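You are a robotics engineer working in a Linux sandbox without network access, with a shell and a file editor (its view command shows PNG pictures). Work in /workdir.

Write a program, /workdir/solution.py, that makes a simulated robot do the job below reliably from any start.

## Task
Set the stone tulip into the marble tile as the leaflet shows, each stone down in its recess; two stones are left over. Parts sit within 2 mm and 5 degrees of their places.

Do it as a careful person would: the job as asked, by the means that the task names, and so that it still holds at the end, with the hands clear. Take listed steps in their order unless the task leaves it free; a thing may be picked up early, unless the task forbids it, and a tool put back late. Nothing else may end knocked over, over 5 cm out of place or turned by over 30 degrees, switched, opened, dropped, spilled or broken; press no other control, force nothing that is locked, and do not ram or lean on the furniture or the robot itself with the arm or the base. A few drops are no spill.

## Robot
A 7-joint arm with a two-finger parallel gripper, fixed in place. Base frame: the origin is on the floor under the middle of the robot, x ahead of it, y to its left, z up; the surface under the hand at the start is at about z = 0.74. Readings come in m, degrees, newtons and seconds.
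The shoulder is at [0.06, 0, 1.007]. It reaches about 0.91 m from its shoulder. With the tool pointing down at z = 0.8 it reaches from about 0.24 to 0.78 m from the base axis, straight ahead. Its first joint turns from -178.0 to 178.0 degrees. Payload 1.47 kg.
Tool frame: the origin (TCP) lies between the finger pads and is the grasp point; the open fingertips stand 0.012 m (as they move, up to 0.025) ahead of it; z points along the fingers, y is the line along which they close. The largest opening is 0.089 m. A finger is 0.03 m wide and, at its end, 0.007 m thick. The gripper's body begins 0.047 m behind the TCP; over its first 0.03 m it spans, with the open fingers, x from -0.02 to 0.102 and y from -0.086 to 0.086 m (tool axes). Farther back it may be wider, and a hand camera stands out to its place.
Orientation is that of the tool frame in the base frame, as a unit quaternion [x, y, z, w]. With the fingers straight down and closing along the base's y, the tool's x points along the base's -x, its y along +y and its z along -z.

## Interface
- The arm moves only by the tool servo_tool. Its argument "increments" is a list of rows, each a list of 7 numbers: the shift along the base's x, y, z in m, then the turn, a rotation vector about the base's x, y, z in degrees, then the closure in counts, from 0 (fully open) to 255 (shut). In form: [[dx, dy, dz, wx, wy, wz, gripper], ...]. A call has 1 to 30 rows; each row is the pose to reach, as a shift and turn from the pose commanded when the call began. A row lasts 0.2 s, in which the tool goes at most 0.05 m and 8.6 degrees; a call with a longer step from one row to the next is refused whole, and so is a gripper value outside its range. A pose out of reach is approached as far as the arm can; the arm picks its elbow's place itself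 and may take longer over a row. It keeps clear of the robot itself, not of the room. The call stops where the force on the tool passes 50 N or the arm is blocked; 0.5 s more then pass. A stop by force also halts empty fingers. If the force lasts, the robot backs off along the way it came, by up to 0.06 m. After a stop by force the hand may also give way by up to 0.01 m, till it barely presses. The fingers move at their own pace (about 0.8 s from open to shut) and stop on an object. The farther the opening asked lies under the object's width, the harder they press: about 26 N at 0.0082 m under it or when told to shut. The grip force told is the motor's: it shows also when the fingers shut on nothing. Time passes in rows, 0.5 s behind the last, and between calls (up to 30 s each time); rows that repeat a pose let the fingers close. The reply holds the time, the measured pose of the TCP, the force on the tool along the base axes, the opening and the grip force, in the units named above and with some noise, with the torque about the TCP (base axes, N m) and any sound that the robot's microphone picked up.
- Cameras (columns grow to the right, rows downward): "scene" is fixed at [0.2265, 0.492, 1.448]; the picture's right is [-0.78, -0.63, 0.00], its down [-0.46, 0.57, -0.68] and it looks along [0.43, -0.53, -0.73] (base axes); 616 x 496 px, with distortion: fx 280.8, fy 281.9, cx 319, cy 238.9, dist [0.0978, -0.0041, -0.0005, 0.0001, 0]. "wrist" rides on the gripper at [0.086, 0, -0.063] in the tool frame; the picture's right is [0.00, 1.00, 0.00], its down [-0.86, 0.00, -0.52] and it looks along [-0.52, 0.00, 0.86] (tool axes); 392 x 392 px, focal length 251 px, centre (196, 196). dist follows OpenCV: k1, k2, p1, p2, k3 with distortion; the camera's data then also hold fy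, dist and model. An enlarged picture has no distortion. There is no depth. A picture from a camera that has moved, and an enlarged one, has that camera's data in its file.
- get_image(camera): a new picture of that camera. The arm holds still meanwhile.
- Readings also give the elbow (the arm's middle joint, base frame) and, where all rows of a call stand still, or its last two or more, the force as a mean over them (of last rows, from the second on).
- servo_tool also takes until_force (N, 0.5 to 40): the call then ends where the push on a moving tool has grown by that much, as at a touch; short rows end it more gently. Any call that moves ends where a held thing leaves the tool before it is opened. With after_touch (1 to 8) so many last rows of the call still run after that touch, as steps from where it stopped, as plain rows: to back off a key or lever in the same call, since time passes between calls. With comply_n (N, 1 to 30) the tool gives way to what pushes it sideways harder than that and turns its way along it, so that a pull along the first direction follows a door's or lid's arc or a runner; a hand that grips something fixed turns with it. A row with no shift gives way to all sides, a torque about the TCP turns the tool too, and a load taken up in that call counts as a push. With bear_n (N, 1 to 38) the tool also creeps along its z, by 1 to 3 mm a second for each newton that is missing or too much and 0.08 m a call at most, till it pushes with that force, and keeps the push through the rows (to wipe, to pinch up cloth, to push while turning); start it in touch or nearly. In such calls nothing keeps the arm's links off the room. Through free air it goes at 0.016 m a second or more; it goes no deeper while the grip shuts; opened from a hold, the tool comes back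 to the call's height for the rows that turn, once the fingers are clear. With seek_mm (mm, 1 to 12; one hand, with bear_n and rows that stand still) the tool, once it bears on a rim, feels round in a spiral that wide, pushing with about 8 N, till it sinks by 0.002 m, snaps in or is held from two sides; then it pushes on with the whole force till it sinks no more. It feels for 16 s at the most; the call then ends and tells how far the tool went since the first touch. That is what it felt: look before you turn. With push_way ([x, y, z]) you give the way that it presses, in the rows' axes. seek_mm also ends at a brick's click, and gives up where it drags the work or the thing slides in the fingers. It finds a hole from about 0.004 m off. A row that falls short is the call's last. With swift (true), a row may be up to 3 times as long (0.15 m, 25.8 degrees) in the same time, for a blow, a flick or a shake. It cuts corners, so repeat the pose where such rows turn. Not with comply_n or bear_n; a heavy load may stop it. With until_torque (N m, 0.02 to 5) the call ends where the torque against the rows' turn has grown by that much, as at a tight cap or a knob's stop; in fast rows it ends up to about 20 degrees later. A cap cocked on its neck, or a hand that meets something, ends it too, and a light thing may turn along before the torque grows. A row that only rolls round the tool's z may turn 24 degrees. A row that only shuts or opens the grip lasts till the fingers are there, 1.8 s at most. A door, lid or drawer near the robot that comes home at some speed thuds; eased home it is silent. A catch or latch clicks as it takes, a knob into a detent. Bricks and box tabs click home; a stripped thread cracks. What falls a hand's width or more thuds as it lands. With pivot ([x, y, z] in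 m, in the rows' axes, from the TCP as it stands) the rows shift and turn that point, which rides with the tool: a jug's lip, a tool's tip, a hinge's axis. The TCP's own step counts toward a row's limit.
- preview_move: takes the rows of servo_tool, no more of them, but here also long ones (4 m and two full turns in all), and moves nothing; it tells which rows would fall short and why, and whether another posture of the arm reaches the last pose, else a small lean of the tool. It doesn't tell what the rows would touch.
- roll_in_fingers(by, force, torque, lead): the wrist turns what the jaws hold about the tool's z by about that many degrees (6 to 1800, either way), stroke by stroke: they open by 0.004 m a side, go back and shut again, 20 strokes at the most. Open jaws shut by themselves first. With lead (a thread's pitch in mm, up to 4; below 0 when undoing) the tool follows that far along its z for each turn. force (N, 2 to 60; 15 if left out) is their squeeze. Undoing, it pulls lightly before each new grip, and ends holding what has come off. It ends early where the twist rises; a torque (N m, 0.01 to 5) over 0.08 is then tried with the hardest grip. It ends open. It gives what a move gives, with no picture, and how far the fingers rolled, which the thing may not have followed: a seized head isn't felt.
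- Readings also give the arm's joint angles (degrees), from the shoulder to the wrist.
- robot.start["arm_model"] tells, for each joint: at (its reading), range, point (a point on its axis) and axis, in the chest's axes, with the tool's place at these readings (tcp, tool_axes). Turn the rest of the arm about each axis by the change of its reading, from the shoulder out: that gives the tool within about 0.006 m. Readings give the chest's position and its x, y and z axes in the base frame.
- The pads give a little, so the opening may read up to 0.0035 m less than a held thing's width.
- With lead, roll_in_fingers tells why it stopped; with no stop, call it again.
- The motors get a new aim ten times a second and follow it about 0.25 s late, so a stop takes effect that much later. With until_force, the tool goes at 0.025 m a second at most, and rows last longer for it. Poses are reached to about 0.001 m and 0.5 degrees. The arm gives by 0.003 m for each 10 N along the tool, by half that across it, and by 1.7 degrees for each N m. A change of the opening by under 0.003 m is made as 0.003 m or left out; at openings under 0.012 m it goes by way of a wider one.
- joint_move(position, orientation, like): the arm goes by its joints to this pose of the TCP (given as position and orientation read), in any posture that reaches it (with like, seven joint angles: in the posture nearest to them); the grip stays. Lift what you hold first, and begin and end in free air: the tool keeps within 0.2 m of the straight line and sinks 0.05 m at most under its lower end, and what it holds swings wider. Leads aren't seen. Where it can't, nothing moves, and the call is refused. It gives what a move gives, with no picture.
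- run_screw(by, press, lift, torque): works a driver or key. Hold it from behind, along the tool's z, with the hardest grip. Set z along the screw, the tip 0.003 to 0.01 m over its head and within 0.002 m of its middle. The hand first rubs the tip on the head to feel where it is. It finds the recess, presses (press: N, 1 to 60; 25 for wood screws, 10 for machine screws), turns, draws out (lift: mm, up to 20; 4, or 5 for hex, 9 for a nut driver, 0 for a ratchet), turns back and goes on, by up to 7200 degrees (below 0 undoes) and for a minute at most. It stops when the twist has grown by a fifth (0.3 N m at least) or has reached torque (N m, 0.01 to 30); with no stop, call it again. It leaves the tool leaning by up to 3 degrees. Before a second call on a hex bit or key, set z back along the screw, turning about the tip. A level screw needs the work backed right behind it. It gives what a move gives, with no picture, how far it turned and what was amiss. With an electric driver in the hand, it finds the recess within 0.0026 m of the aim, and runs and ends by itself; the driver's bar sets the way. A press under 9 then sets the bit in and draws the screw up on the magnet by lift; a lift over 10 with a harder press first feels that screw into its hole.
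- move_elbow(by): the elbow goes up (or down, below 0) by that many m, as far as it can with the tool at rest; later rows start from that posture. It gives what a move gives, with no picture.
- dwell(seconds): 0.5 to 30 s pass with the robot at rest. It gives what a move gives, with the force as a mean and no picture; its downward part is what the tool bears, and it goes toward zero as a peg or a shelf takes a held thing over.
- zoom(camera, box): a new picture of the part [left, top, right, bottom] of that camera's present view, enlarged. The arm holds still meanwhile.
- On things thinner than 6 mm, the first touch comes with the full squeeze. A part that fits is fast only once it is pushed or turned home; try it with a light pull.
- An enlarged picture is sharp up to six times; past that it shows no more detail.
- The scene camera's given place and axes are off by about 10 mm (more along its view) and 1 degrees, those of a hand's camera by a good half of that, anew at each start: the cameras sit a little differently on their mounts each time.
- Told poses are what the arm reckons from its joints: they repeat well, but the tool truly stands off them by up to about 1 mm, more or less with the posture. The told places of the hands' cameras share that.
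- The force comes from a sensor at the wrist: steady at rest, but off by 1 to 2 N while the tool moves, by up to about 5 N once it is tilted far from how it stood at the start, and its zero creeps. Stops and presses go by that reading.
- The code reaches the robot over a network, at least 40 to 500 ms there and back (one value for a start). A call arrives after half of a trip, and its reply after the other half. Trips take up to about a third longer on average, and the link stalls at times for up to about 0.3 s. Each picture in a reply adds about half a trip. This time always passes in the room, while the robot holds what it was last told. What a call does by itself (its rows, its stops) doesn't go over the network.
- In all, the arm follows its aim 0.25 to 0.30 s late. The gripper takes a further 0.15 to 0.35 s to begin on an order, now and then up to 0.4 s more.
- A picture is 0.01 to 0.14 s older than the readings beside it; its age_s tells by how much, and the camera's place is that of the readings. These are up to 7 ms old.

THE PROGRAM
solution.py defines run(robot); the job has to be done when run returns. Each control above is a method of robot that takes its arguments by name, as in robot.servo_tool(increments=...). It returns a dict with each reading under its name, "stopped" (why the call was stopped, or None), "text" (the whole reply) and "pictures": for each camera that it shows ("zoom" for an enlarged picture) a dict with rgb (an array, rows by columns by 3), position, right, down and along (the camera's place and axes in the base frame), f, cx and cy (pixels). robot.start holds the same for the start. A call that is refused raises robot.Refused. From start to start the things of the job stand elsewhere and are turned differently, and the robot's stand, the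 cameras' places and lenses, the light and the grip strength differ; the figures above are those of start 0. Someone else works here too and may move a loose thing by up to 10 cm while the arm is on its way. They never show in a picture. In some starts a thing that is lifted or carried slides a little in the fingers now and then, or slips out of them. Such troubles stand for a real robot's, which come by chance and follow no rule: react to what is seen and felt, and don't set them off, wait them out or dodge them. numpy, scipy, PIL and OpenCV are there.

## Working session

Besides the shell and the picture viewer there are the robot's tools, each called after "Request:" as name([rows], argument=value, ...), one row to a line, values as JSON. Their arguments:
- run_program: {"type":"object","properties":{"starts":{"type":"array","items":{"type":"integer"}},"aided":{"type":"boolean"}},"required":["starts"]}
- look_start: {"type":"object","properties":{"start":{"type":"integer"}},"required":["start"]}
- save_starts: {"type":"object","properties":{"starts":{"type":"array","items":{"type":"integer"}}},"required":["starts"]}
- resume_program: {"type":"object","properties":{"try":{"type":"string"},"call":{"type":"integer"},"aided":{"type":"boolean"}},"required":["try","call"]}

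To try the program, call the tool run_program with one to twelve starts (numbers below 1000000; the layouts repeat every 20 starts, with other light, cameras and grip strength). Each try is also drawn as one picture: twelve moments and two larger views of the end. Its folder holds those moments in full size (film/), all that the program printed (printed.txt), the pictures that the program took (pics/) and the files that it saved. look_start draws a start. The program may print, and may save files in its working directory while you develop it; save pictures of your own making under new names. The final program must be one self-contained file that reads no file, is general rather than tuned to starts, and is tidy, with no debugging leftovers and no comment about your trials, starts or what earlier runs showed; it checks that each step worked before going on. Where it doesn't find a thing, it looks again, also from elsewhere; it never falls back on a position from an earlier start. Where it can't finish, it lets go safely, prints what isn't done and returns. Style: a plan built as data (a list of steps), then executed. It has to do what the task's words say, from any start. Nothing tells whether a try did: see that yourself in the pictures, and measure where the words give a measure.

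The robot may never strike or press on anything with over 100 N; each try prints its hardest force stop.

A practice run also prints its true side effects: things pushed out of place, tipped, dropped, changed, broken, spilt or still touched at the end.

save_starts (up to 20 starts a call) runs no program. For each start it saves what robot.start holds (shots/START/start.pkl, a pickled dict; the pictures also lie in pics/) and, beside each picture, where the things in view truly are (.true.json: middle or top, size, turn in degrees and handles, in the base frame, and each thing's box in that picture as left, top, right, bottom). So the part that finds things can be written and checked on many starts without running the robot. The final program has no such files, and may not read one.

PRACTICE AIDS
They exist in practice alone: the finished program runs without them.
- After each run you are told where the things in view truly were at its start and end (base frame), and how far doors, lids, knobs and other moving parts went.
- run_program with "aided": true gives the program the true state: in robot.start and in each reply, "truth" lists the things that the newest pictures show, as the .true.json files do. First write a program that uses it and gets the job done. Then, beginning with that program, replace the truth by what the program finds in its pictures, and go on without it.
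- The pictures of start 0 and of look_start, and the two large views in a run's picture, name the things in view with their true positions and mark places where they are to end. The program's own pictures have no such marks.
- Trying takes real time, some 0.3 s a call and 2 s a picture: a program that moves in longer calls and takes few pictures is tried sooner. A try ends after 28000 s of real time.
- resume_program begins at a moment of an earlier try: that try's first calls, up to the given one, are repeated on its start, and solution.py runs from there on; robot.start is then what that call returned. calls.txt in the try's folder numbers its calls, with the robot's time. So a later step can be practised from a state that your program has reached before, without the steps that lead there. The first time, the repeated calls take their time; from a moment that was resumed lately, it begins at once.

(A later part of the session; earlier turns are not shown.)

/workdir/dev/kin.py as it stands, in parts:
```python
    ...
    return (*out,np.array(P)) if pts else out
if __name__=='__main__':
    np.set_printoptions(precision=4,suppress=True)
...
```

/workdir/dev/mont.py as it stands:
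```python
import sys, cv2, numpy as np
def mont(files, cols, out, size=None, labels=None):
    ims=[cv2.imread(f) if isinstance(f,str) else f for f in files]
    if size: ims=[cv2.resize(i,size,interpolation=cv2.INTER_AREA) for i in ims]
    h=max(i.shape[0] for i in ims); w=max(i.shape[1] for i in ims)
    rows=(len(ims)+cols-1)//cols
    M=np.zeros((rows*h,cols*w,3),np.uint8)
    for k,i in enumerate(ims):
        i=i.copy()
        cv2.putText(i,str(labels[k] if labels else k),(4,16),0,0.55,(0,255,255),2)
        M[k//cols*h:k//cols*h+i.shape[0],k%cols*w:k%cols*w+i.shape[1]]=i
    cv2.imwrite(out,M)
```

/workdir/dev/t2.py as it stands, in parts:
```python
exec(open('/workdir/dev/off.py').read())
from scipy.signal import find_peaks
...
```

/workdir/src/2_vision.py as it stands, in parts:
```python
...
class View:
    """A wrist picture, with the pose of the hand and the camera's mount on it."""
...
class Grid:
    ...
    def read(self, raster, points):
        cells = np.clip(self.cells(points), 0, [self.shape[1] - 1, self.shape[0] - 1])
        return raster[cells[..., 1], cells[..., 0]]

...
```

```bash
cd /workdir; cat src/5_job.py; cat dev/debug.py; cat mk.sh
```

```text
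# ---------------------------------------------------------------- choosing grips

CARRY_HEIGHT = 40 * MM      # of a carried stone over the table
JAW_ROOM = 5 * MM           # between each open jaw and the stone
GOOD_FIT = 0.55


@dataclass
class Grip:
    hand: np.ndarray        # the hand's pose in the stone's frame
    width: float            # of the stone between the jaws
    cost: float

    @property
    def opening(self):
        return self.width + 2 * JAW_ROOM


def make_grip(kind, place, heading, pitch, tip_height, cost):
    """Fingers beside `place` (stone frame), their lowest corner `tip_height` over its underside."""
    spans = (kind.outline - place) @ frame(yaw=heading)[:2, 1]
    drop = fingertip_drop(min(np.ptp(kind.outline, axis=0)))
    tilt = frame(pitch=pitch)
    corner = apply(tilt, [-FINGER_HALF_WIDTH, 0, -drop])
    contact = apply(tilt, [-FINGER_HALF_WIDTH * min(1, pitch / 30), 0, -drop])
    shift = frame(-contact[0], (spans.max() + spans.min()) / 2, tip_height - corner[2])
    return Grip(frame(*place, 0, heading) @ shift @ tilt, np.ptp(spans), cost)


def setting_grips(kind):
    """Upright or nearly upright grips on a stone's upper half, with which it can be set."""
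    return [make_grip(kind, np.array([x, y]) * MM, heading + flip, pitch, RECESS_DEPTH + 0.8 * MM, pitch)
            for x, y, heading in kind.grips for flip in (0, 180) for pitch in (0, 4, 8, 12, 16)]


def fetching_grips(kind):
    """Deep grips at any heading and lean, good enough to bring a stone to a better place."""
    grips = []
    for heading in range(0, 360, 5):
        askew, place = min((abs(wrap(heading - firm, 180)), (x, y)) for x, y, firm in kind.grips)
        if len(kind.grips) == 1 and askew > 52:
            askew, place = 15 + 90 - askew, (0, 0)
        grips += [make_grip(kind, np.array(place) * MM + short * frame(yaw=heading + 180)[:2, 0], heading, pitch,
                            2.5 * MM, askew + pitch / 2 + 2 * short / MM)
                  for pitch in (0, 10, 20, 25, 30, 35, 40, 45, 50) for short in (0, 5 * MM)]
    return sorted(grips, key=lambda grip: grip.cost)


def equal_turns(kind):
    return [frame(yaw=yaw) for yaw in np.arange(0, 360, kind.symmetry)]


# ---------------------------------------------------------------- the job

class Inlay:
    """Carries out the plan, checking each step and starting it over after a setback."""

    def __init__(self, robot):
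        self.arm = Arm(robot)
        self.table = Table()
        self.kind = None        # of the stone in the jaws
        self.held = None        # its pose in the hand's frame

    # -- getting about

    def can_stand(self, relief, pose, opening, rise=0.05):
        """Whether the hand can come straight down to this pose."""
        return (self.arm.reaches(pose) and self.arm.reaches(raised(pose, rise))
                and self.table.is_clear(relief, pose, hand_probes(opening, fingertip_drop(opening))))

    def travel(self, goal):
        """Rise clear of everything, go over to the goal, and turn nearer in where that is needed."""
        arm, table = self.arm, self.table
        probes = hand_probes(arm.opening, fingertip_drop(arm.opening))
        if self.held is not None:
            probes = np.vstack([probes, apply(self.held, prism(self.kind))])
        speed = 0.2 if self.held is None else 0.12
        lack = table.height + CARRY_HEIGHT - apply(arm.aim, probes)[:, 2].min()
        if lack > 3 * MM:
            arm.glide(raised(arm.aim, lack), speed / 2)

        def drawn_in(pose):
            place = arm.polar(np.clip(arm.distance(pose[:3, 3]), 0.42, 0.58), arm.bearing(pose[:3, 3]))
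            return frame(*place - pose[:2, 3]) @ pose

        def is_open(route):
            legs = [arm.course(*ends) for ends in zip([arm.aim] + route, route)]
            poses = [frame(*start + (end - start) * share) for start, end in legs
                     for share in np.linspace(0.1, 0.9, 17)]
            return all(arm.reaches(pose) and table.is_clear(relief, pose, probes) for pose in poses)

        relief = table.relief()
        routes = [[goal], [drawn_in(goal), goal], [drawn_in(arm.aim), goal],
                  [drawn_in(arm.aim), drawn_in(goal), goal]]
        for pose in next((route for route in routes if is_open(route)), routes[-1]):
            arm.glide(pose, speed)

    def lookouts(self, target, distance, twists):
        """Poses from which the camera sees the target aslant, so that polished stone doesn't glare."""
        relief = self.table.relief()
        for twist in twists:
            for pitch, aslant in ((0, 28), (50, -22)):
                heading = self.arm.bearing(target) + twist
                camera = apply(frame(*target, heading, -aslant), [0, 0, distance])
                pose = frame(yaw=heading, pitch=pitch)
                pose[:3, 3] = camera - apply(pose, self.arm.mount[:3, 3])
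                if self.can_stand(relief, pose, FULL_OPENING, 0):
                    yield pose
                    break

    # -- getting to know the table

    def survey(self, attempt=0):
        """Look over the whole table, from other places on each new attempt, and chart it."""
        arm, table = self.arm, self.table
        distance, height, pitch = ((0.45, 0.33, 48), (0.52, 0.25, 52), (0.38, 0.27, 42))[attempt % 3]
        bearings = np.array([-28, -3, 22, 47]) if attempt == 0 else np.arange(-45, 75, 20) + 5 * (attempt % 4)
        if arm.bearing(arm.aim[:3, 3]) > 10:
            bearings = bearings[::-1]
        arm.set_jaws(FULL_OPENING)
        poses = [frame(*arm.polar(distance, bearing), table.height + height, bearing, pitch) for bearing in bearings]
        if table.tile is not None:
            self.travel(frame(*poses[0][:3, 3], bearings[0]))
        arm.unwind(poses[0])
        views = []
        for pose in poses:
            if views:
                arm.glide(pose)
            views.append(arm.look())
        match = max((spot_tile(view, table.height + TILE_HEIGHT) for view in views), key=lambda fit: fit.support)
        if match.support < 0.45:
            raise Setback("the tile was not found")
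        table.tile = match.pose
        table.chart(views)
        return views

    def fit_tile(self, view, spread, reach):
        hidden = view.fingers() + ([] if self.held is None else [apply(view.hand @ self.held, prism(self.kind))])
        fit = fit_edges([(view, view.open_pixels(hidden))], tile_edges(self.table.empty), self.table.tile,
                        spread, reach, bright_inside=True)
        if fit.support < GOOD_FIT:
            raise Setback("the tile is not where it was")
        return fit.pose

    def locate_tile(self, view, reach=4 * MM):
        spread = (reach / MM / 2, reach / MM / 2, 0.6, reach / MM / 6, 0.15, 0.15)
        x, y, z, yaw = numbers(self.fit_tile(view, spread, reach))[:4]
        self.table.tile = frame(x, y, self.table.height + TILE_HEIGHT, yaw)
        return frame(x, y, z, yaw)

    def calibrate(self):
        """Find how the camera truly sits, from views all round the tile and one touch on it."""
        arm, table = self.arm, self.table
        views, tiles = [], []
        relief = table.relief()
        for twist, pitch in ((0, 25), (-70, 0), (-135, 10), (0, 0), (70, 15), (135, 0)):
            middle = table.tile[:3, 3]
            pose = frame(yaw=arm.bearing(middle) + twist, pitch=pitch)
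            pose[:3, 3] = middle - apply(pose @ arm.mount, [0, -0.02, 0.26])
            if not self.can_stand(relief, pose, FULL_OPENING, 0):
                continue
            self.travel(pose)
            views.append(arm.look())
            table.tile = spot_tile(views[-1], table.height + TILE_HEIGHT).pose
            table.tile = self.fit_tile(views[-1], (4, 4, 4, 2, 1, 1), 10 * MM)
            tiles.append(self.fit_tile(views[-1], (4, 4, 4, 2, 2, 2), 3 * MM))
        if len(views) < 3:
            raise Setback("the tile can't be seen from enough sides")
        mount, table.tile, misfit = calibrated_mount(views, tiles, None)
        if misfit > 2.5 * MM:
            raise Setback("the views of the tile disagree")

        arm.set_jaws(0.01)
        touch = raised(table.tile @ frame(y=3 * MM), fingertip_drop(0.01))
        touch = min((touch @ frame(yaw=yaw) for yaw in (0, 180)), key=lambda pose: abs(arm.twist(pose)))
        self.travel(raised(touch, 0.025))
        arm.glide(raised(touch, 0.008), 0.05)
        if arm.feel(raised(touch, -0.006), 3, MM):
            raise Setback("the fingers did not meet the tile")
        height = arm.pose[2, 3] - fingertip_drop(arm.opening)
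        arm.mount, table.tile, _ = calibrated_mount(views, tiles, height)
        table.height = table.tile[2, 3] - TILE_HEIGHT

    # -- taking and putting down stones

    def examine(self, patch):
        """The exact pose of the stone behind a patch, or None if no such stone lies there."""
        target = np.r_[patch.middle, patch.floor + STONE_HEIGHT]
        for pose, _ in zip(self.lookouts(target, 0.2, (0, 50, -50, 100, -100)), range(2)):
            self.arm.set_jaws(FULL_OPENING)
            self.travel(pose)
            view = self.arm.look(target, 0.11)
            near = [seen for seen in spot_stones(view, [patch.kind], self.table.floor_under)
                    if norm(seen.middle - patch.middle) < 0.02]
            for seen in near:
                for tipped in (False, True):
                    fit = fit_patch(view, seen, tipped)
                    if fit.support > GOOD_FIT + 0.1 * (not tipped):
                        return fit.pose
        return None

    def find(self, step):
        seat = step.seat(self.table.tile)[:2, 3]
        patches = [patch for patch in self.table.patches if patch.kind is step.kind]
        for patch in sorted(patches, key=lambda patch: (patch.doubt > 1, norm(patch.middle - seat)))[:1]:
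            stone = self.examine(patch)
            if stone is not None:
                self.table.forget(patch.middle)
                self.table.note(step.kind, stone)
                return stone
        raise Setback(f"no {step.kind.name} stone was found")

    def plan_setting(self, step, stone):
        """The best grip that both takes this stone and sets it, or None."""
        relief = self.table.relief(without=stone[:3, 3])
        seat = step.seat(self.table.tile)
        options = []
        for grip in setting_grips(step.kind):
            if not self.can_stand(relief, stone @ grip.hand, grip.opening):
                continue
            taking = self.arm.twist(stone @ grip.hand)
            for turn in equal_turns(step.kind):
                hand = seat @ turn @ grip.hand
                if self.can_stand(relief, hand, grip.width + 6 * MM, 0.03):
                    setting = self.arm.twist(hand)
                    effort = (abs(taking) + abs(setting) + abs(taking - setting) + grip.width / MM) / 100
                    options.append((grip.cost + effort, grip, turn))
        return min(options, key=lambda option: option[0])[1:] if options else None

    def take(self, kind, stone, grip, exact=True):
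        """Close the jaws on the stone; with `exact`, also measure how it sits in them."""
        arm = self.arm
        arm.set_jaws(grip.opening + 0.02)
        self.travel(raised(stone @ grip.hand, 0.045))
        fit = fit_lying_stone(arm.look(stone[:3, 3], 0.08), kind, stone, tipped=slant(stone) > 2)
        if fit.support < GOOD_FIT - 0.1:
            raise Setback(f"the {kind.name} stone is not where it was")
        stone = fit.pose
        hand = frame(*stone[:3, 3], numbers(stone)[3]) @ grip.hand
        arm.set_jaws(grip.opening)
        arm.glide(raised(hand, 0.018), 0.06)
        if not arm.feel(hand, 4, 3 * MM):
            raise Setback("the fingers met something on the way down")
        arm.set_jaws(0)
        if not 0.8 * min(np.ptp(kind.outline, axis=0)) < arm.opening < grip.width + 3 * MM:
            raise Setback(f"the jaws closed to {arm.opening / MM:.0f} mm, not on the {kind.name} stone")
        self.table.forget(stone[:3, 3])
        self.kind, self.held = kind, inv(arm.pose) @ stone
        if exact:
            self.held = self.fit_held((2, 2, 0.1, 4, 0.1, 0.1))

    def fit_held(self, spread):
        view = self.arm.look(apply(self.arm.pose @ self.held, [0, 0, STONE_HEIGHT / 2]), 0.07)
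        model = stone_edges(self.kind, jaws=self.held[1, :3])
        fit = fit_edges([(view, view.open_pixels())], model, view.hand @ self.held, spread, 5 * MM)
        if fit.support < GOOD_FIT:
            raise Setback(f"the {self.kind.name} stone has shifted in the jaws")
        return inv(view.hand) @ fit.pose

    def check_held(self):
        if self.arm.opening < 0.012:
            self.held = None
            raise Setback(f"the {self.kind.name} stone slipped out of the jaws")

    def let_go(self):
        self.arm.set_jaws(self.arm.opening + 7 * MM)
        self.held = None

    def put_down(self, step):
        """Lay the held stone on bare table, where and how it can be taken for setting."""
        arm, table = self.arm, self.table
        relief = table.relief()
        hand = numbers(arm.aim)
        lowest = apply(frame(0, 0, 0, *hand[3:]) @ self.held, prism(self.kind))[:, 2].min()
        options = []
        for spot in table.free_spots(arm.aim[:3, 3], arm)[:40:4]:
            for turn in (0, 30, -30, 60, -60, 90, -90):
                pose = frame(0, 0, table.height - lowest, hand[3] + turn, *hand[4:])
                pose[:2, 3] = spot - (pose @ self.held)[:2, 3]
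                if self.can_stand(relief, raised(pose, 3 * MM), arm.opening + 0.01):
                    options.append(pose)
        if not options:
            raise Setback("there is no free room on the table")
        pose = next((pose for pose in options if self.plan_setting(step, pose @ self.held)), options[0])
        self.travel(raised(pose, CARRY_HEIGHT))
        self.check_held()
        arm.glide(raised(pose, 0.02), 0.05)
        arm.feel(raised(pose, -0.005), 4, 2 * MM)
        self.check_held()
        table.note(self.kind, arm.pose @ self.held)
        self.let_go()

    def fetch(self, step, stone):
        """Bring a stone that lies too far out, too hemmed in or tipped to a better place."""
        relief = self.table.relief(without=stone[:3, 3])
        stone = frame(*stone[:3, 3], numbers(stone)[3]) if slant(stone) < 2 else stone
        for grip in fetching_grips(step.kind):
            if self.can_stand(relief, frame(*stone[:3, 3], numbers(stone)[3]) @ grip.hand, grip.opening):
                self.take(step.kind, stone, grip, exact=False)
                self.put_down(step)
                return
        raise Setback(f"the {step.kind.name} stone can't be reached")

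    # -- setting stones

    def insert(self, step, turn):
        """Bring the held stone over its recess and press it down to the bottom."""
        arm = self.arm
        self.travel(raised(step.seat(self.table.tile) @ turn @ inv(self.held),
                           CARRY_HEIGHT - TILE_HEIGHT + RECESS_DEPTH))
        for attempt in range(3):
            self.check_held()
            tile = self.locate_tile(arm.look())
            self.held = self.fit_held((2, 1, 0.1, 3, 0.1, 0.1))
            goal = step.seat(tile) @ turn @ inv(self.held)
            arm.glide(raised(goal, RECESS_DEPTH + 8 * MM), 0.05)
            arm.feel(raised(goal, -4 * MM), 12, MM)
            self.check_held()
            if arm.pose[2, 3] - goal[2, 3] > 2 * MM and attempt:
                arm.seek(10, 4 * MM)
            if arm.pose[2, 3] - goal[2, 3] < 2 * MM:
                self.let_go()
                return
            arm.glide(raised(goal, RECESS_DEPTH + 15 * MM), 0.05)
        raise Setback(f"the {step.name} does not go into its recess")

    def is_down(self, view, step, tile):
        seat = step.seat(tile)
        fit = fit_edges([(view, view.open_pixels(view.fingers()))], stone_edges(step.kind, sunk=True), seat,
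                        (1.5, 1.5, 0.05, 2, 0.05, 0.05), 4 * MM)
        off = numbers(inv(seat) @ fit.pose)
        return fit.support > GOOD_FIT - 0.1 and norm(off[:2]) < 1.5 * MM and (abs(off[3]) < 4 or step.kind is ROUND)

    def set_stone(self, step):
        for _ in range(3):
            stone = self.find(step)
            plan = self.plan_setting(step, stone) if slant(stone) < 2 else None
            if plan:
                break
            self.fetch(step, stone)
        else:
            raise Setback(f"no grip serves to set the {step.name}")
        grip, turn = plan
        self.take(step.kind, stone, grip)
        self.insert(step, turn)
        self.arm.glide(raised(self.arm.aim, 0.04), 0.08)
        view = self.arm.look(apply(step.seat(self.table.tile), [0, 0, STONE_HEIGHT]), 0.08)
        if not self.is_down(view, step, self.table.tile):
            raise Setback(f"the {step.name} is not down in its recess")
        self.table.filled.append(step)

    def inspect(self):
        """Look at the tile from two sides, and reopen any step whose stone is not down."""
        table = self.table
        self.arm.set_jaws(FULL_OPENING)
        for twists in ((80, 50, 110, 20), (-80, -50, -110, -20)):
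            for pose, _ in zip(self.lookouts(table.tile[:3, 3], 0.27, twists), range(1)):
                self.travel(pose)
                tile = self.locate_tile(self.arm.look(), 6 * MM)
                view = self.arm.look(tile[:3, 3], 0.26)
                table.filled = [step for step in table.filled if self.is_down(view, step, tile)]

    # -- the whole

    def recover(self, step, attempt):
        """After a setback: empty the hand, then get a fresh view of everything."""
        if self.held is not None and self.arm.opening > 0.012:
            self.put_down(step)
        self.let_go()
        self.arm.glide(raised(self.arm.aim, 0.03), 0.08)
        self.survey(attempt)
        for pose, _ in zip(self.lookouts(self.table.tile[:3, 3], 0.27, (0, 50, -50)), range(1)):
            self.travel(pose)
            self.locate_tile(self.arm.look(), 9 * MM)

    def persist(self, action, step=None, attempts=5):
        for attempt in range(attempts):
            try:
                if attempt and step:
                    self.recover(step, attempt - 1)
                action(attempt)
                return True
            except (Setback, self.arm.robot.Refused) as setback:
                print(f"Setback: {setback}.")
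        return False

    def prepare(self, attempt):
        views = self.survey(attempt)
        self.calibrate()
        for view in views:
            view.mount = self.arm.mount
        self.table.chart(views)

    def run(self):
        if self.persist(self.prepare):
            for step in PLAN:
                self.persist(lambda _: self.set_stone(step), step)
            self.persist(lambda _: self.inspect(), PLAN[0])
        missing = [step.name for step in self.table.empty]
        print(f"Not done: {', '.join(missing)}." if missing else "All ten stones are down in their recesses.")


def run(robot):
    Inlay(robot).run()


# ======== development tracing (not part of the final program) ========
import pickle as _pk, time as _tm, traceback as _tb
np.set_printoptions(precision=2, suppress=True, linewidth=200)
_LOG = []; _S = {}
def _sh(T): return (numbers(T) * [1e3, 1e3, 1e3, 1, 1, 1]).round(2)
def _p(*a): print(f"[{_S['job'].arm.reading['t']:6.1f}]", *a)
def _wrap(owner, name, after=None, before=None):
    f = getattr(owner, name) if not isinstance(owner, dict) else owner[name]
    def g(*a, **k):
        if before: before(*a, **k)
        r = f(*a, **k)
        if after: after(r, *a, **k)
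        return r
    if isinstance(owner, dict): owner[name] = g
    else: setattr(owner, name, g)
def _look(v, arm, *a, **k):
    j = _S['job']; v.n = len(_LOG)
    _LOG.append(dict(jpg=cv2.imencode('.png', v.rgb.astype(np.uint8))[1], f=v.focal, c=v.centre, hand=v.hand, mount=v.mount, opening=v.opening,
                     who=[x.name for x in _tb.extract_stack()][-3], held=j.held, kind=j.kind and j.kind.name, tile=j.table.tile, t=arm.reading['t'],
                     filled=[s.name for s in j.table.filled], height=j.table.height, fits=[]))
_wrap(Arm, 'look', _look)
def _fit(r, sights, model, guess, *a, **k):
    v = sights[0][0]; who = [x.name for x in _tb.extract_stack()]
    pts = v.project(apply(r.pose, model(apply(inv(r.pose), v.camera[:3, 3]))[0]))
    _LOG[v.n]['fits'].append(dict(pose=r.pose, guess=guess, support=r.support, pts=pts.astype(np.float32), patch='fit_patch' in who))
    if 'fit_patch' not in who and 'calibrate' not in who:
        w = [x for x in who if x in ('take', 'insert', 'inspect', 'recover', 'is_down', 'fit_held', 'fit_tile')]
        if 'inspect' in w and 'is_down' in w and r.support > .6 and norm(_sh(inv(guess) @ r.pose)[:2]) < 0.9: return
        _p(f' pic{v.n}', '/'.join(w), 'd', _sh(inv(guess) @ r.pose), 'sup %.2f' % r.support, ('held %s' % _sh(inv(v.hand) @ r.pose)) if 'fit_held' in w else '')
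_wrap(globals(), 'fit_edges', _fit)
_wrap(globals(), 'fit_patch', lambda r, v, p, t=False: _p(f' pic{v.n} patch', p.kind.name, _sh(r.pose), 'sup %.2f' % r.support, t))
_wrap(globals(), 'calibrated_mount', lambda r, v, t, h: _p('calib', len(v), _sh(inv(v[0].mount) @ r[0]), _sh(r[1]), 'misfit %.2f' % (r[2] * 1e3), h))
def _follow(ok, arm, poses, **k):
    r = arm.reading
    if not ok: _p('  stop', (r['stopped'] or 'SHORT')[:70], 'err', ((arm.pose - poses[-1])[:3, 3] * 1e3).round(1), 'F', r['ft_force'], 'w', r['width'], '' if 'until_force' in k else r['joint angles'])
    if 'sound' in r['text'] or 'heard' in r['text']: _p('  SOUND', [l for l in r['text'].split('\n') if 'sound' in l or 'heard' in l])
_wrap(Arm, 'follow', _follow)
_wrap(Arm, 'seek', lambda r, arm, *a: _p('  SEEK', arm.reading['text'].split('\n')[-1][:200], arm.reading['position']))
_wrap(Arm, 'unwind', lambda r, arm, *a: _p('  unwind', arm.reading['joint angles'], arm.reading['stopped']))
_wrap(Table, 'chart', lambda r, t, v: _p('chart', ' '.join(f"{p.kind.name[:3]}({p.middle[0]:.3f},{p.middle[1]:.3f};{p.doubt:.1f})" for p in t.patches), 'leaflet', t.leaflet.max()))
_wrap(Inlay, 'set_stone', before=lambda j, s: _p('STEP', s.name))
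_wrap(Inlay, 'take', lambda r, j, k, st, g, **kw: _p(' took w', j.arm.opening, 'of %.4f' % g.width, 'grip', _sh(g.hand), 'cost %.1f' % g.cost, 'r %.3f' % j.arm.distance(st[:3, 3]), 'q', j.arm.reading['joint angles']))
_wrap(Inlay, 'fetch', before=lambda j, s, st: _p(' FETCH r %.3f' % j.arm.distance(st[:3, 3])))
_run = run
def run(robot):
    job = _S['job'] = Inlay(robot)
    try:
        job.run()
    finally:
        _pk.dump(_LOG, open('log.pkl', 'wb'))
        if job.table.tile is not None: print('TILE', _sh(job.table.tile), 'pictures', len(_LOG), 'cpu %.0f' % _tm.process_time())
        print('.\n' * 0 + ' ' * 2600)
#!/bin/bash
cd /workdir
cat src/[0-8]*.py > solution.py
[ "$1" = final ] || cat dev/debug.py >> solution.py
python -c "import solution" && wc -l solution.py
```

```bash
cd /workdir; ls runs runs/006_start0; cat runs/006_start0/printed.txt | cut -c1-230
```

```text
runs:
002_start1
003_start0
004_start0
005_start0
006_start0

runs/006_start0:
calls.txt
film
film.png
log.pkl
pics
printed.txt
solution.py
[   3.2]   unwind [-42.9, -34.9, 17.1, 152.1, 29.6, 15.0, -22.0] None
[  11.6] chart gre(0.620,0.033;0.1) gre(0.618,0.574;0.2) ora(0.411,0.025;0.2) yel(0.711,0.530;0.4) tea(0.678,-0.032;0.6) ora(0.724,0.434;0.7) blu(0.450,0.328;0.7) tea(0.573,0.504;0.7) pur(0.553,0.450;1.0) bla(0.450,-0.381;1.0) bla
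[  41.0] calib 6 [ 4.96 -6.7   0.87 -0.79 -0.39 -0.57] [624.92 241.63 758.19 -87.27  -0.     0.  ] misfit 0.75 None
[  51.9]   stop stopped in row 11: the force on the tool changed by as much as was ask err [ 0.1 -0.3  5.9] F [-0.3, -0.4, 0.7] w 0.0105 
[  51.9] calib 6 [ 4.96 -6.73  0.94 -0.78 -0.39 -0.57] [624.92 241.63 758.12 -87.28  -0.     0.  ] misfit 0.75 0.7581181818181818
[  51.9] chart gre(0.620,0.024;0.1) gre(0.623,0.571;0.2) ora(0.412,0.014;0.2) yel(0.716,0.528;0.4) blu(0.450,0.325;0.5) tea(0.680,-0.040;0.6) tea(0.575,0.495;0.7) ora(0.731,0.433;0.7) pur(0.555,0.441;1.0) bla(0.449,-0.391;1.0) bla
[  51.9] STEP vase
[  59.0]  pic10 patch blue vase [449.78 326.08 739.85  45.38   0.02   0.04] sup 0.77 False
[  63.4]  pic11 take d [-0.28 -0.04 -0.23 -0.19  0.01  0.01] sup 0.87 
[  71.7]  pic12 take/fit_held d [ 0.2   0.38 -0.07  0.25  0.02 -0.  ] sup 0.81 held [ -0.09   0.19 -30.35   0.02  -0.21   0.03]
[  71.7]  took w 0.036 of 0.0360 grip [ 0.    0.   30.17  0.   -0.    0.  ] cost 0.0 r 0.508 q [-1.4, 33.2, 42.8, 118.3, -34.3, 41.2, 18.1]
[  80.0]  pic13 insert/fit_tile d [-0.04  0.44 -0.63 -0.1   0.   -0.  ] sup 0.79 
[  80.0]  pic14 insert/fit_held d [-0.    0.05 -0.04  0.08  0.05  0.  ] sup 0.87 held [ -0.1    0.23 -30.39   0.1   -0.16   0.03]
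[  86.4]   stop SHORT err [0.6 0.1 4.3] F [-3.2, -2.3, 7.4] w 0.036 
[  90.6]   stop SHORT err [ 0.2 -0.2 -4.2] F [0.0, -0.4, 0.0] w 0.0432 [9.0, 27.2, 18.4, 107.7, -11.5, 46.9, 120.9]
[  91.9]  pic15 is_down d [ 0.28  0.06 -0.03  0.02  0.03 -0.  ] sup 0.78 
[  91.9] STEP left leaf
[  98.8]  pic16 patch green leaf [621.89  26.03 740.36  75.52  -0.     0.07] sup 0.77 False
[ 103.2]  pic17 take d [-0.26 -0.36 -0.19 -0.09  0.   -0.01] sup 0.72 
[ 111.5]  pic18 take/fit_held d [ 0.92  0.06 -0.07 -0.07  0.01 -0.03] sup 0.79 held [  0.33   0.16 -30.89  89.61   0.04  -0.19]
[ 111.5]  took w 0.02 of 0.0200 grip [  0.     0.    30.73 -90.    -0.     0.  ] cost 0.0 r 0.562 q [-17.8, 35.4, 22.6, 105.3, -18.9, 43.3, 29.3]
[ 118.2]  pic19 insert/fit_tile d [-0.24 -0.31 -0.68  0.07 -0.   -0.09] sup 0.79 
[ 118.2]  pic20 insert/fit_held d [-0.06  0.15 -0.02  0.23  0.01 -0.  ] sup 0.86 held [  0.18   0.11 -30.91  89.84   0.05  -0.2 ]
[ 124.4]   stop SHORT err [0.7 0.6 4.6] F [-0.6, -0.4, 5.8] w 0.02 
[ 128.7]   stop SHORT err [-0.3 -0.1 -4.4] F [0.0, -0.2, 0.0] w 0.0275 [-1.4, 43.9, 38.3, 88.5, -30.6, 58.4, -9.6]
[ 129.9]  pic21 is_down d [ 0.27  0.58 -0.01 -0.03  0.    0.  ] sup 0.90 
[ 129.9] STEP right leaf
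[ 136.2]  pic22 patch green leaf [624.63 571.05 740.11  34.05   0.03  -0.  ] sup 0.88 False
[ 136.2]  FETCH r 0.803
[ 140.8]  pic23 take d [ 0.16  0.31  0.   -0.06 -0.04 -0.01] sup 0.78 
[ 149.3]  took w 0.058 of 0.0580 grip [ 0.79  0.   31.43  0.   25.    0.  ] cost 27.5 r 0.803 q [38.5, 71.7, 17.5, 46.5, -30.2, 40.5, 26.2]
[ 159.2]   stop stopped in row 13: the force on the tool changed by as much as was ask err [0.1 0.4 4.7] F [0.0, -0.3, 0.2] w 0.058 
[ 167.2]  pic24 patch green leaf [479.42 505.73 740.09  21.62  -0.04  -0.03] sup 0.48 False
[ 167.2]  pic24 patch green leaf [479.39 505.36 739.91  22.23  -0.4   -1.56] sup 0.49 True
[ 170.7]  pic25 patch green leaf [478.01 510.17 740.1   39.62  -0.01  -0.01] sup 0.49 False
[ 170.7]  pic25 patch green leaf [476.78 509.13 738.1   38.51  -5.75  -2.33] sup 0.58 True
[ 170.7]  FETCH r 0.658
[ 175.9]  pic26 take d [ 1.25  4.21  1.48 -4.79  5.65  2.11] sup 0.81 
[ 184.2]  took w 0.02 of 0.0200 grip [ 0.    0.   27.43 90.   -0.    0.  ] cost 0.0 r 0.658 q [26.9, 58.4, 37.9, 72.6, -36.7, 61.1, -54.8]
[ 192.4]   stop stopped in row 13: the force on the tool changed by as much as was ask err [0.6 0.3 3.6] F [-0.1, -0.1, 0.1] w 0.02 
[ 202.4]  pic27 patch green leaf [480.24 506.36 740.07  22.2   -0.04  -0.02] sup 0.49 False
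[ 202.4]  pic27 patch green leaf [480.16 507.24 740.04  23.67   5.13  -0.23] sup 0.46 True
[ 205.9]  pic28 patch green leaf [480.39 509.23 740.12  42.49   0.    -0.01] sup 0.47 False
[ 205.9]  pic28 patch green leaf [478.19 510.46 739.09  38.53  -3.45  -1.28] sup 0.53 True
Setback: no green leaf stone was found.
[ 213.2]   unwind [32.9, -34.9, 16.1, 152.2, 28.0, 14.9, -20.8] None
[ 221.6] chart ora(0.412,0.014;0.1) gre(0.475,0.512;0.2) bla(0.619,-0.035;0.3) yel(0.717,0.528;0.4) tea(0.680,-0.040;0.6) tea(0.574,0.496;0.6) ora(0.731,0.433;0.7) bla(1.001,-0.254;0.9) pur(0.555,0.443;1.0) red(0.733,-0.088;1.3) o
[ 227.7]  pic33 recover/fit_tile d [-1.25  0.72  0.26  0.7  -0.05 -0.07] sup 0.89 
[ 227.7] STEP right leaf
[ 234.7]  pic35 patch green leaf [476.39 513.37 739.4   33.66   0.03   0.06] sup 0.75 False
[ 245.5]  pic36 take d [ 0.01 -0.17  0.39  0.35 -0.01  0.07] sup 0.77 
[ 254.0]  pic37 take/fit_held d [-0.06 -0.23 -0.07 -0.18 -0.01 -0.04] sup 0.81 held [  0.14   0.23 -30.68  89.77   0.     0.09]
[ 254.0]  took w 0.02 of 0.0200 grip [  0.     0.    30.73 -90.    -0.     0.  ] cost 0.0 r 0.661 q [39.6, 52.2, 16.8, 74.2, -16.0, 55.9, 115.1]
[ 261.7]  pic38 insert/fit_tile d [ 0.29 -0.05 -0.28 -0.06 -0.06 -0.03] sup 0.81 
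[ 261.7]  pic39 insert/fit_held d [-0.01  0.02 -0.07 -0.02 -0.01 -0.05] sup 0.85 held [  0.12   0.22 -30.75  89.75  -0.01   0.04]
[ 267.9]   stop SHORT err [0.6 0.2 3.7] F [-1.6, -0.7, 6.2] w 0.02 
[ 272.1]   stop SHORT err [-0.3 -0.7 -3.5] F [0.1, -0.1, -0.2] w 0.0275 [6.4, 31.9, 15.4, 99.7, -10.5, 49.6, 75.3]
[ 273.4]  pic40 is_down d [-0.37  0.33 -0.01  0.37  0.    0.  ] sup 0.82 
[ 273.4] STEP middle petal
[ 279.5]  pic41 patch red petal [734.41 -88.   740.13 160.15   0.07   0.  ] sup 0.88 False
[ 286.1]  pic42 take d [ 0.38 -0.34  0.09  0.24 -0.01  0.07] sup 0.87 
[ 294.6]  pic43 take/fit_held d [-0.25 -0.05 -0.05  0.17 -0.   -0.02] sup 0.87 held [ -0.     0.21 -30.73  90.34   0.31   0.01]
[ 294.6]  took w 0.024 of 0.0240 grip [  0.     0.    30.75 -90.    -0.     0.  ] cost 0.0 r 0.680 q [-23.6, 58.8, 27.6, 65.5, -26.9, 61.4, -65.2]
[ 301.9]  pic44 insert/fit_tile d [ 0.19  0.25 -0.54  0.11 -0.06 -0.07] sup 0.77 
[ 301.9]  pic45 insert/fit_held d [ 0.01  0.02 -0.09 -0.23  0.01 -0.05] sup 0.85 held [ -0.02   0.22 -30.81  90.11   0.32  -0.04]
[ 308.1]   stop SHORT err [0.9 0.3 4.2] F [-2.3, -1.5, 5.7] w 0.024 
[ 312.6]   stop SHORT err [ 0.1  0.7 -4.2] F [-0.2, -0.4, -0.3] w 0.0305 [10.3, 51.1, 18.3, 67.7, -16.3, 63.8, 27.2]
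[ 313.9]  pic46 is_down d [-0.08  0.99 -0.02 -0.27  0.    0.01] sup 0.87 
[ 313.9] STEP left teardrop
[ 320.8]  pic47 patch orange teardrop [731.44 430.42 740.2  129.08  -0.    -0.04] sup 0.91 False
[ 320.8]  FETCH r 0.797
[ 325.9]  pic48 take d [ 0.41 -0.31 -0.04  0.09 -0.    0.06] sup 0.89 
[ 334.6]  took w 0.022 of 0.0220 grip [  0.    -6.76  31.5  -90.    25.     0.  ] cost 12.5 r 0.797 q [18.3, 74.7, 32.8, 46.0, -37.8, 41.6, 5.9]
[ 345.5]   stop stopped in row 12: the force on the tool changed by as much as was ask err [ 0.3 -0.   5. ] F [0.1, -0.2, 0.6] w 0.022 
[ 353.9]  pic49 patch orange teardrop [470.14 410.17 739.94 158.66  -0.02   0.07] sup 0.77 False
[ 364.6]  pic50 take d [-0.13  0.37  0.03 -0.32  0.01 -0.04] sup 0.89 
[ 373.1]  pic51 take/fit_held d [-0.4   0.26 -0.04  0.22  0.    0.01] sup 0.82 held [  5.96   0.28 -31.28 -89.93  -0.32  -0.02]
[ 373.1]  took w 0.022 of 0.0220 grip [ 0.  -6.  30.8 90.  -0.   0. ] cost 0.0 r 0.580 q [32.7, 37.5, 14.3, 99.4, -11.9, 44.8, 164.2]
[ 381.6]  pic52 insert/fit_tile d [-0.02  0.1  -0.4  -0.04 -0.06 -0.12] sup 0.80 
[ 381.6]  pic53 insert/fit_held d [ 0.03  0.02 -0.04 -0.09  0.    0.02] sup 0.84 held [  5.98   0.25 -31.32 -90.02  -0.32  -0.01]
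[ 387.8]   stop SHORT err [0.6 0.5 4.1] F [-1.0, -0.6, 5.3] w 0.022 
[ 392.0]   stop SHORT err [-0.  -0.1 -4. ] F [-0.1, -0.4, -0.1] w 0.0285 [4.3, 53.9, 34.3, 68.5, -30.3, 66.2, 12.7]
[ 393.3]  pic54 is_down d [ 0.23  0.7  -0.01  0.21  0.    0.01] sup 0.76 
[ 393.3] STEP right teardrop
[ 399.8]  pic55 patch orange teardrop [412.87  18.92 740.13 -14.48  -0.02  -0.  ] sup 0.86 False
[ 406.4]  pic56 take d [-0.2  -0.21 -0.02  0.15  0.02 -0.04] sup 0.88 
[ 414.5]  pic57 take/fit_held d [-0.35  0.07 -0.   -0.58  0.   -0.02] sup 0.81 held [  5.81   0.18 -31.19 -90.53  -0.08   0.01]
[ 414.5]  took w 0.022 of 0.0220 grip [ 0.  -6.  30.8 90.  -0.   0. ] cost 0.0 r 0.353 q [-25.3, 2.3, 27.0, 153.6, -2.7, 24.3, -71.4]
[ 422.0]  pic58 insert/fit_tile d [ 0.01 -0.25 -0.34 -0.02  0.02 -0.09] sup 0.86 
[ 422.0]  pic59 insert/fit_held d [ 0.05  0.03 -0.03  0.07  0.    0.01] sup 0.83 held [  5.84   0.13 -31.22 -90.46  -0.08   0.02]
[ 428.4]   stop SHORT err [1.  0.3 4. ] F [-2.4, -2.3, 6.0] w 0.022 
[ 432.6]   stop SHORT err [ 0.1  0.2 -3.6] F [0.0, -0.5, -0.3] w 0.0288 [7.8, 43.8, 15.2, 79.6, -12.5, 58.4, 46.1]
[ 433.9]  pic60 is_down d [-0.17  0.66 -0.01  0.22  0.    0.01] sup 0.74 
[ 433.9] STEP left round
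[ 442.1]  pic61 patch teal round [576.04 497.1  739.99   5.8    0.01  -0.01] sup 0.89 False
[ 448.5]  pic62 take d [ 0.02  1.01 -0.15  0.96 -0.03 -0.03] sup 0.89 
[ 457.0]  pic63 take/fit_held d [ 0.22  0.15 -0.01  0.58  0.01  0.01] sup 0.84 held [  0.51   0.23 -30.57 -44.09  -0.05   0.07]
[ 457.0]  took w 0.0235 of 0.0235 grip [ 0.    0.   30.76 45.   -0.    0.  ] cost 0.0 r 0.716 q [30.8, 74.4, 39.8, 38.9, -39.6, 75.2, 3.9]
[ 462.8]  pic64 insert/fit_tile d [-0.13  0.61 -0.14  0.04 -0.11 -0.02] sup 0.87 
[ 462.8]  pic65 insert/fit_held d [-0.05 -0.08 -0.06 -0.1   0.01  0.01] sup 0.84 held [  0.42   0.21 -30.64 -44.19  -0.04   0.09]
[ 468.9]   stop SHORT err [0.4 0.3 3.7] F [-2.0, -1.6, 5.8] w 0.0235 
[ 473.2]   stop SHORT err [ 0.  -0.1 -3.7] F [-0.1, -0.5, -0.3] w 0.0305 [10.1, 61.5, 38.2, 56.0, -34.9, 72.2, 18.3]
[ 474.5]  pic66 is_down d [-0.17  0.16 -0.01  0.11 -0.    0.01] sup 0.80 
[ 474.5] STEP right round
[ 481.2]  pic67 patch teal round [681.02 -39.92 739.98   7.66  -0.03  -0.02] sup 0.86 False
[ 485.7]  pic68 take d [ 0.18  0.16 -0.19 -1.09  0.01  0.01] sup 0.85 
[ 494.0]  pic69 take/fit_held d [ 0.16 -0.27 -0.02 -0.54  0.01 -0.01] sup 0.85 held [ -0.02   0.23 -30.83  22.01   0.15   0.18]
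[ 494.0]  took w 0.0235 of 0.0235 grip [  0.     0.    30.76 -22.5   -0.     0.  ] cost 0.0 r 0.622 q [-27.3, 48.1, 31.1, 86.9, -29.0, 53.2, 29.0]
[ 499.9]  pic70 insert/fit_tile d [ 0.23 -0.83  0.    0.04  0.03  0.04] sup 0.84 
[ 499.9]  pic71 insert/fit_held d [-0.06  0.05 -0.05  0.28  0.02 -0.01] sup 0.84 held [ -0.09   0.25 -30.88  22.29   0.17   0.17]
[ 506.3]   stop SHORT err [0.5 0.7 3.4] F [-2.0, -1.4, 5.0] w 0.0235 
[ 510.5]   stop SHORT err [-0.3  0.1 -3.2] F [-0.1, -0.7, -0.2] w 0.0305 [-11.5, 47.0, 35.9, 81.7, -29.6, 61.2, 27.2]
[ 511.8]  pic72 is_down d [-0.08  0.3  -0.01  0.02  0.    0.01] sup 0.82 
[ 511.8] STEP left square
Setback: no purple square stone was found.
[ 528.6]   unwind [32.7, -35.0, 16.5, 152.4, 26.5, 14.6, -19.2] None
[ 537.0] chart bla(0.619,-0.035;0.4) yel(0.717,0.528;0.5) pur(0.555,0.441;0.9) ora(0.716,0.528;1.6) leaflet 0.28
[ 543.2]  pic79 recover/fit_tile d [-1.79  0.47 -0.03  0.74 -0.05 -0.1 ] sup 0.90 
[ 543.2] STEP left square
Setback: no purple square stone was found.
[ 556.6]   unwind [58.8, -8.8, -0.1, 150.9, -5.3, -14.1, 4.2] None
[ 569.7] chart bla(1.015,-0.261;0.1) yel(0.717,0.526;0.3) bla(0.963,-0.243;0.7) pur(0.555,0.440;0.8) ora(0.716,0.525;1.8) yel(0.218,0.719;2.4) leaflet 0.28
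[ 577.1]  pic88 recover/fit_tile d [-1.94 -0.59 -0.02  0.72 -0.04 -0.13] sup 0.90 
[ 577.1] STEP left square
Setback: no purple square stone was found.
[ 592.5]   unwind [64.7, -46.7, 0.5, 166.6, -0.2, 18.4, 0.5] None
[ 603.4] chart bla(0.619,-0.032;0.3) pur(0.574,-0.028;0.9) pur(0.554,0.442;0.9) bla(0.549,-0.389;1.0) yel(0.212,0.709;2.4) leaflet 0.28
[ 612.8]  pic97 recover/fit_tile d [-0.36  0.78  0.23  0.71 -0.03 -0.11] sup 0.91 
[ 612.8] STEP left square
[ 615.8]  pic98 patch purple square [555.7  444.19 739.78  -7.58  -0.03  -0.02] sup 0.78 False
[ 620.9]  pic99 take d [ 0.12 -0.17  0.05  0.18 -0.01 -0.  ] sup 0.82 
[ 629.2]  pic100 take/fit_held d [ 0.05  0.05 -0.01  0.19  0.   -0.01] sup 0.84 held [  0.3    0.18 -30.58 -89.66  -0.06   0.29]
[ 629.2]  took w 0.022 of 0.0220 grip [ 0.   0.  30.8 90.  -0.   0. ] cost 0.0 r 0.666 q [32.1, 53.2, 14.9, 71.7, -14.4, 57.1, -33.3]
[ 634.1]  pic101 insert/fit_tile d [-0.24 -0.62 -0.39 -0.01  0.01  0.03] sup 0.82 
[ 634.1]  pic102 insert/fit_held d [-0.02 -0.11 -0.07 -0.07  0.01  0.01] sup 0.83 held [  0.19   0.2  -30.65 -89.73  -0.05   0.3 ]
[ 640.3]   stop SHORT err [0.7 0.3 4.1] F [-1.1, -1.5, 6.5] w 0.022 
[ 644.5]   stop SHORT err [-0.3 -0.  -3.9] F [0.0, -0.7, 0.2] w 0.0293 [25.1, 33.4, 9.4, 96.3, -6.9, 51.1, -9.9]
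[ 645.8]  pic103 is_down d [ 0.19  0.76 -0.01 -0.11 -0.    0.01] sup 0.69 
[ 645.8] STEP right square
[ 652.4]  pic104 patch purple square [574.32 -28.09 740.08  82.17  -0.     0.04] sup 0.82 False
[ 656.5]  pic105 take d [ 0.07  0.06 -0.04  0.13 -0.01  0.03] sup 0.79 
[ 665.0]  pic106 take/fit_held d [ 0.73 -0.31 -0.06  0.39 -0.   -0.01] sup 0.85 held [  0.25   0.14 -30.73  90.14  -0.13   0.05]
[ 665.0]  took w 0.022 of 0.0220 grip [  0.    0.   30.8 -90.   -0.    0. ] cost 0.0 r 0.515 q [2.8, 25.8, -6.1, 118.1, 4.6, 36.2, 1.2]
[ 671.0]  pic107 insert/fit_tile d [ 0.46 -0.54 -0.73  0.11 -0.07  0.01] sup 0.86 
[ 671.0]  pic108 insert/fit_held d [ 0.04  0.08 -0.06  0.13 -0.   -0.01] sup 0.87 held [  0.17   0.17 -30.78  90.27  -0.13   0.04]
[ 677.4]   stop SHORT err [0.6 0.4 4.6] F [-1.5, 0.0, 7.8] w 0.022 
[ 681.6]   stop SHORT err [-0.3  0.2 -4. ] F [-0.1, -0.7, 0.1] w 0.0293 [9.6, 22.0, 7.8, 114.3, -3.8, 43.8, -28.2]
[ 682.9]  pic109 is_down d [-0.28  0.96 -0.    0.44  0.    0.01] sup 0.78 
[ 689.0]  pic110 inspect/fit_tile d [-0.45  0.68  0.09 -0.07  0.03 -0.02] sup 0.93 
[ 689.0]  pic111 inspect/is_down d [ 0.68  0.36 -0.01  1.35 -0.01  0.  ] sup 0.56 
[ 689.0]  pic111 inspect/is_down d [-0.47 -0.78 -0.01 -0.08  0.    0.  ] sup 0.80 
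[ 689.0]  pic111 inspect/is_down d [ 0.45 -0.41 -0.01 -1.37 -0.01  0.01] sup 0.60 
[ 697.5]  pic112 inspect/fit_tile d [ 0.16  0.16  0.28 -0.03 -0.04 -0.02] sup 0.93 
All ten stones are down in their recesses.
TILE [625.19 241.73 758.12 -87.29  -0.     0.  ] pictures 114 cpu 14
                                                                                                                                                                                                                                      
```

View /workdir/runs/006_start0/film.png

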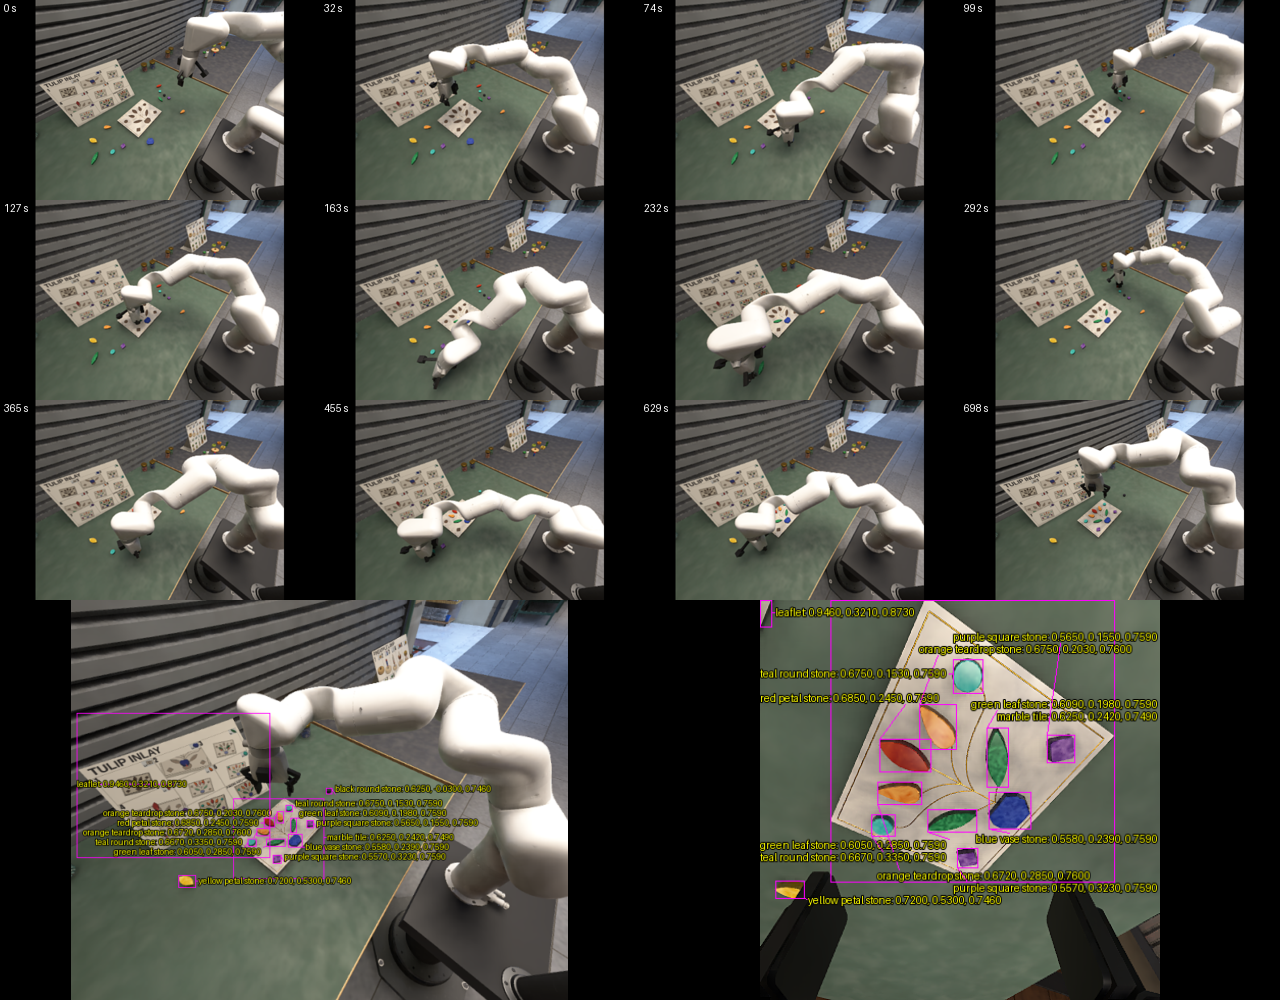

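```bash
cd /workdir; cat dev/off.py; cat > dev/pp.py <<'EOF'
import sys,pickle
exec(open('/workdir/dev/off.py').read())
def load(run): 
    import glob
    return pickle.load(open(glob.glob(f'/workdir/runs/{run}*/log.pkl')[0],'rb'))
def mkview(e):
    rgb=cv2.imdecode(e['jpg'],1)
    v=View(dict(rgb=rgb,f=e['f'],cx=e['c'][0]+.5,cy=e['c'][1]+.5),e['hand'],e['mount'],e['opening']); return v
if __name__=='__main__':
    L=load(sys.argv[1]); ims=[]
    sc=float(sys.argv[2])
    for n in sys.argv[3:]:
        e=L[int(n)]; im=cv2.imdecode(e['jpg'],1)[...,::-1].copy()
        im=cv2.resize(im,None,fx=sc,fy=sc,interpolation=cv2.INTER_CUBIC)
        fits=[f for f in e['fits'] if not f['patch']]+sorted([f for f in e['fits'] if f['patch']],key=lambda f:-f['support'])[:1]
        for f in fits:
            for p in f['pts']:
                cv2.circle(im,tuple(int(x) for x in np.round((p+.5)*sc-.5)),1,(255,0,255),-1)
        cv2.putText(im,f"{n} {e['who']}",(4,16),0,.55,(0,255,255),2)
        ims.append(im)
    per=max(1,int(1600//ims[0].shape[1]))
    while len(ims)%per and len(ims)>per: ims.append(ims[0]*0)
    rows=[np.hstack(ims[i:i+per]) for i in range(0,len(ims),per)]
    cv2.imwrite('/workdir/v/pp.png',np.vstack(rows))
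EOF
python dev/pp.py 006 1 24 25 27 28 73 74 80 81 75 76 77 78
```

```text
import sys,glob,pickle,json,time
for f in sorted(glob.glob('/workdir/src/[0-8]*.py')): exec(compile(open(f).read(),f,'exec'))
sys.path.insert(0,'/workdir/dev')
from mont import mont
np.set_printoptions(precision=2,suppress=True,linewidth=170)
NOM=TOOL_TO_HAND@camera_pose(dict(right=[0,1,0],down=[-.856,0,-.5172],along=[-.5172,0,.856],position=[.086,-.0008,-.0629]))
def show(T): return (numbers(T)*[1e3,1e3,1e3,1,1,1]).round(2)
def draw(view,items,scale=1,mask=None):
    im=(255*(view.rgb[...,::-1]/255)**0.7).astype(np.uint8).copy()
    if mask is not None: im[...,2]=np.where(mask>0,im[...,2],np.minimum(im[...,2].astype(int)+40,255))
    im=cv2.resize(im,None,fx=scale,fy=scale,interpolation=cv2.INTER_CUBIC)
    for model,pose,col in items:
        p,_=model(apply(inv(pose),view.camera[:3,3]))
        for u in (view.project(apply(pose,p))+.5)*scale-.5:
            if np.abs(u).max()<5000: cv2.circle(im,tuple(int(x) for x in np.round(u*16)),12,col,-1,cv2.LINE_AA,4)
    return im
```

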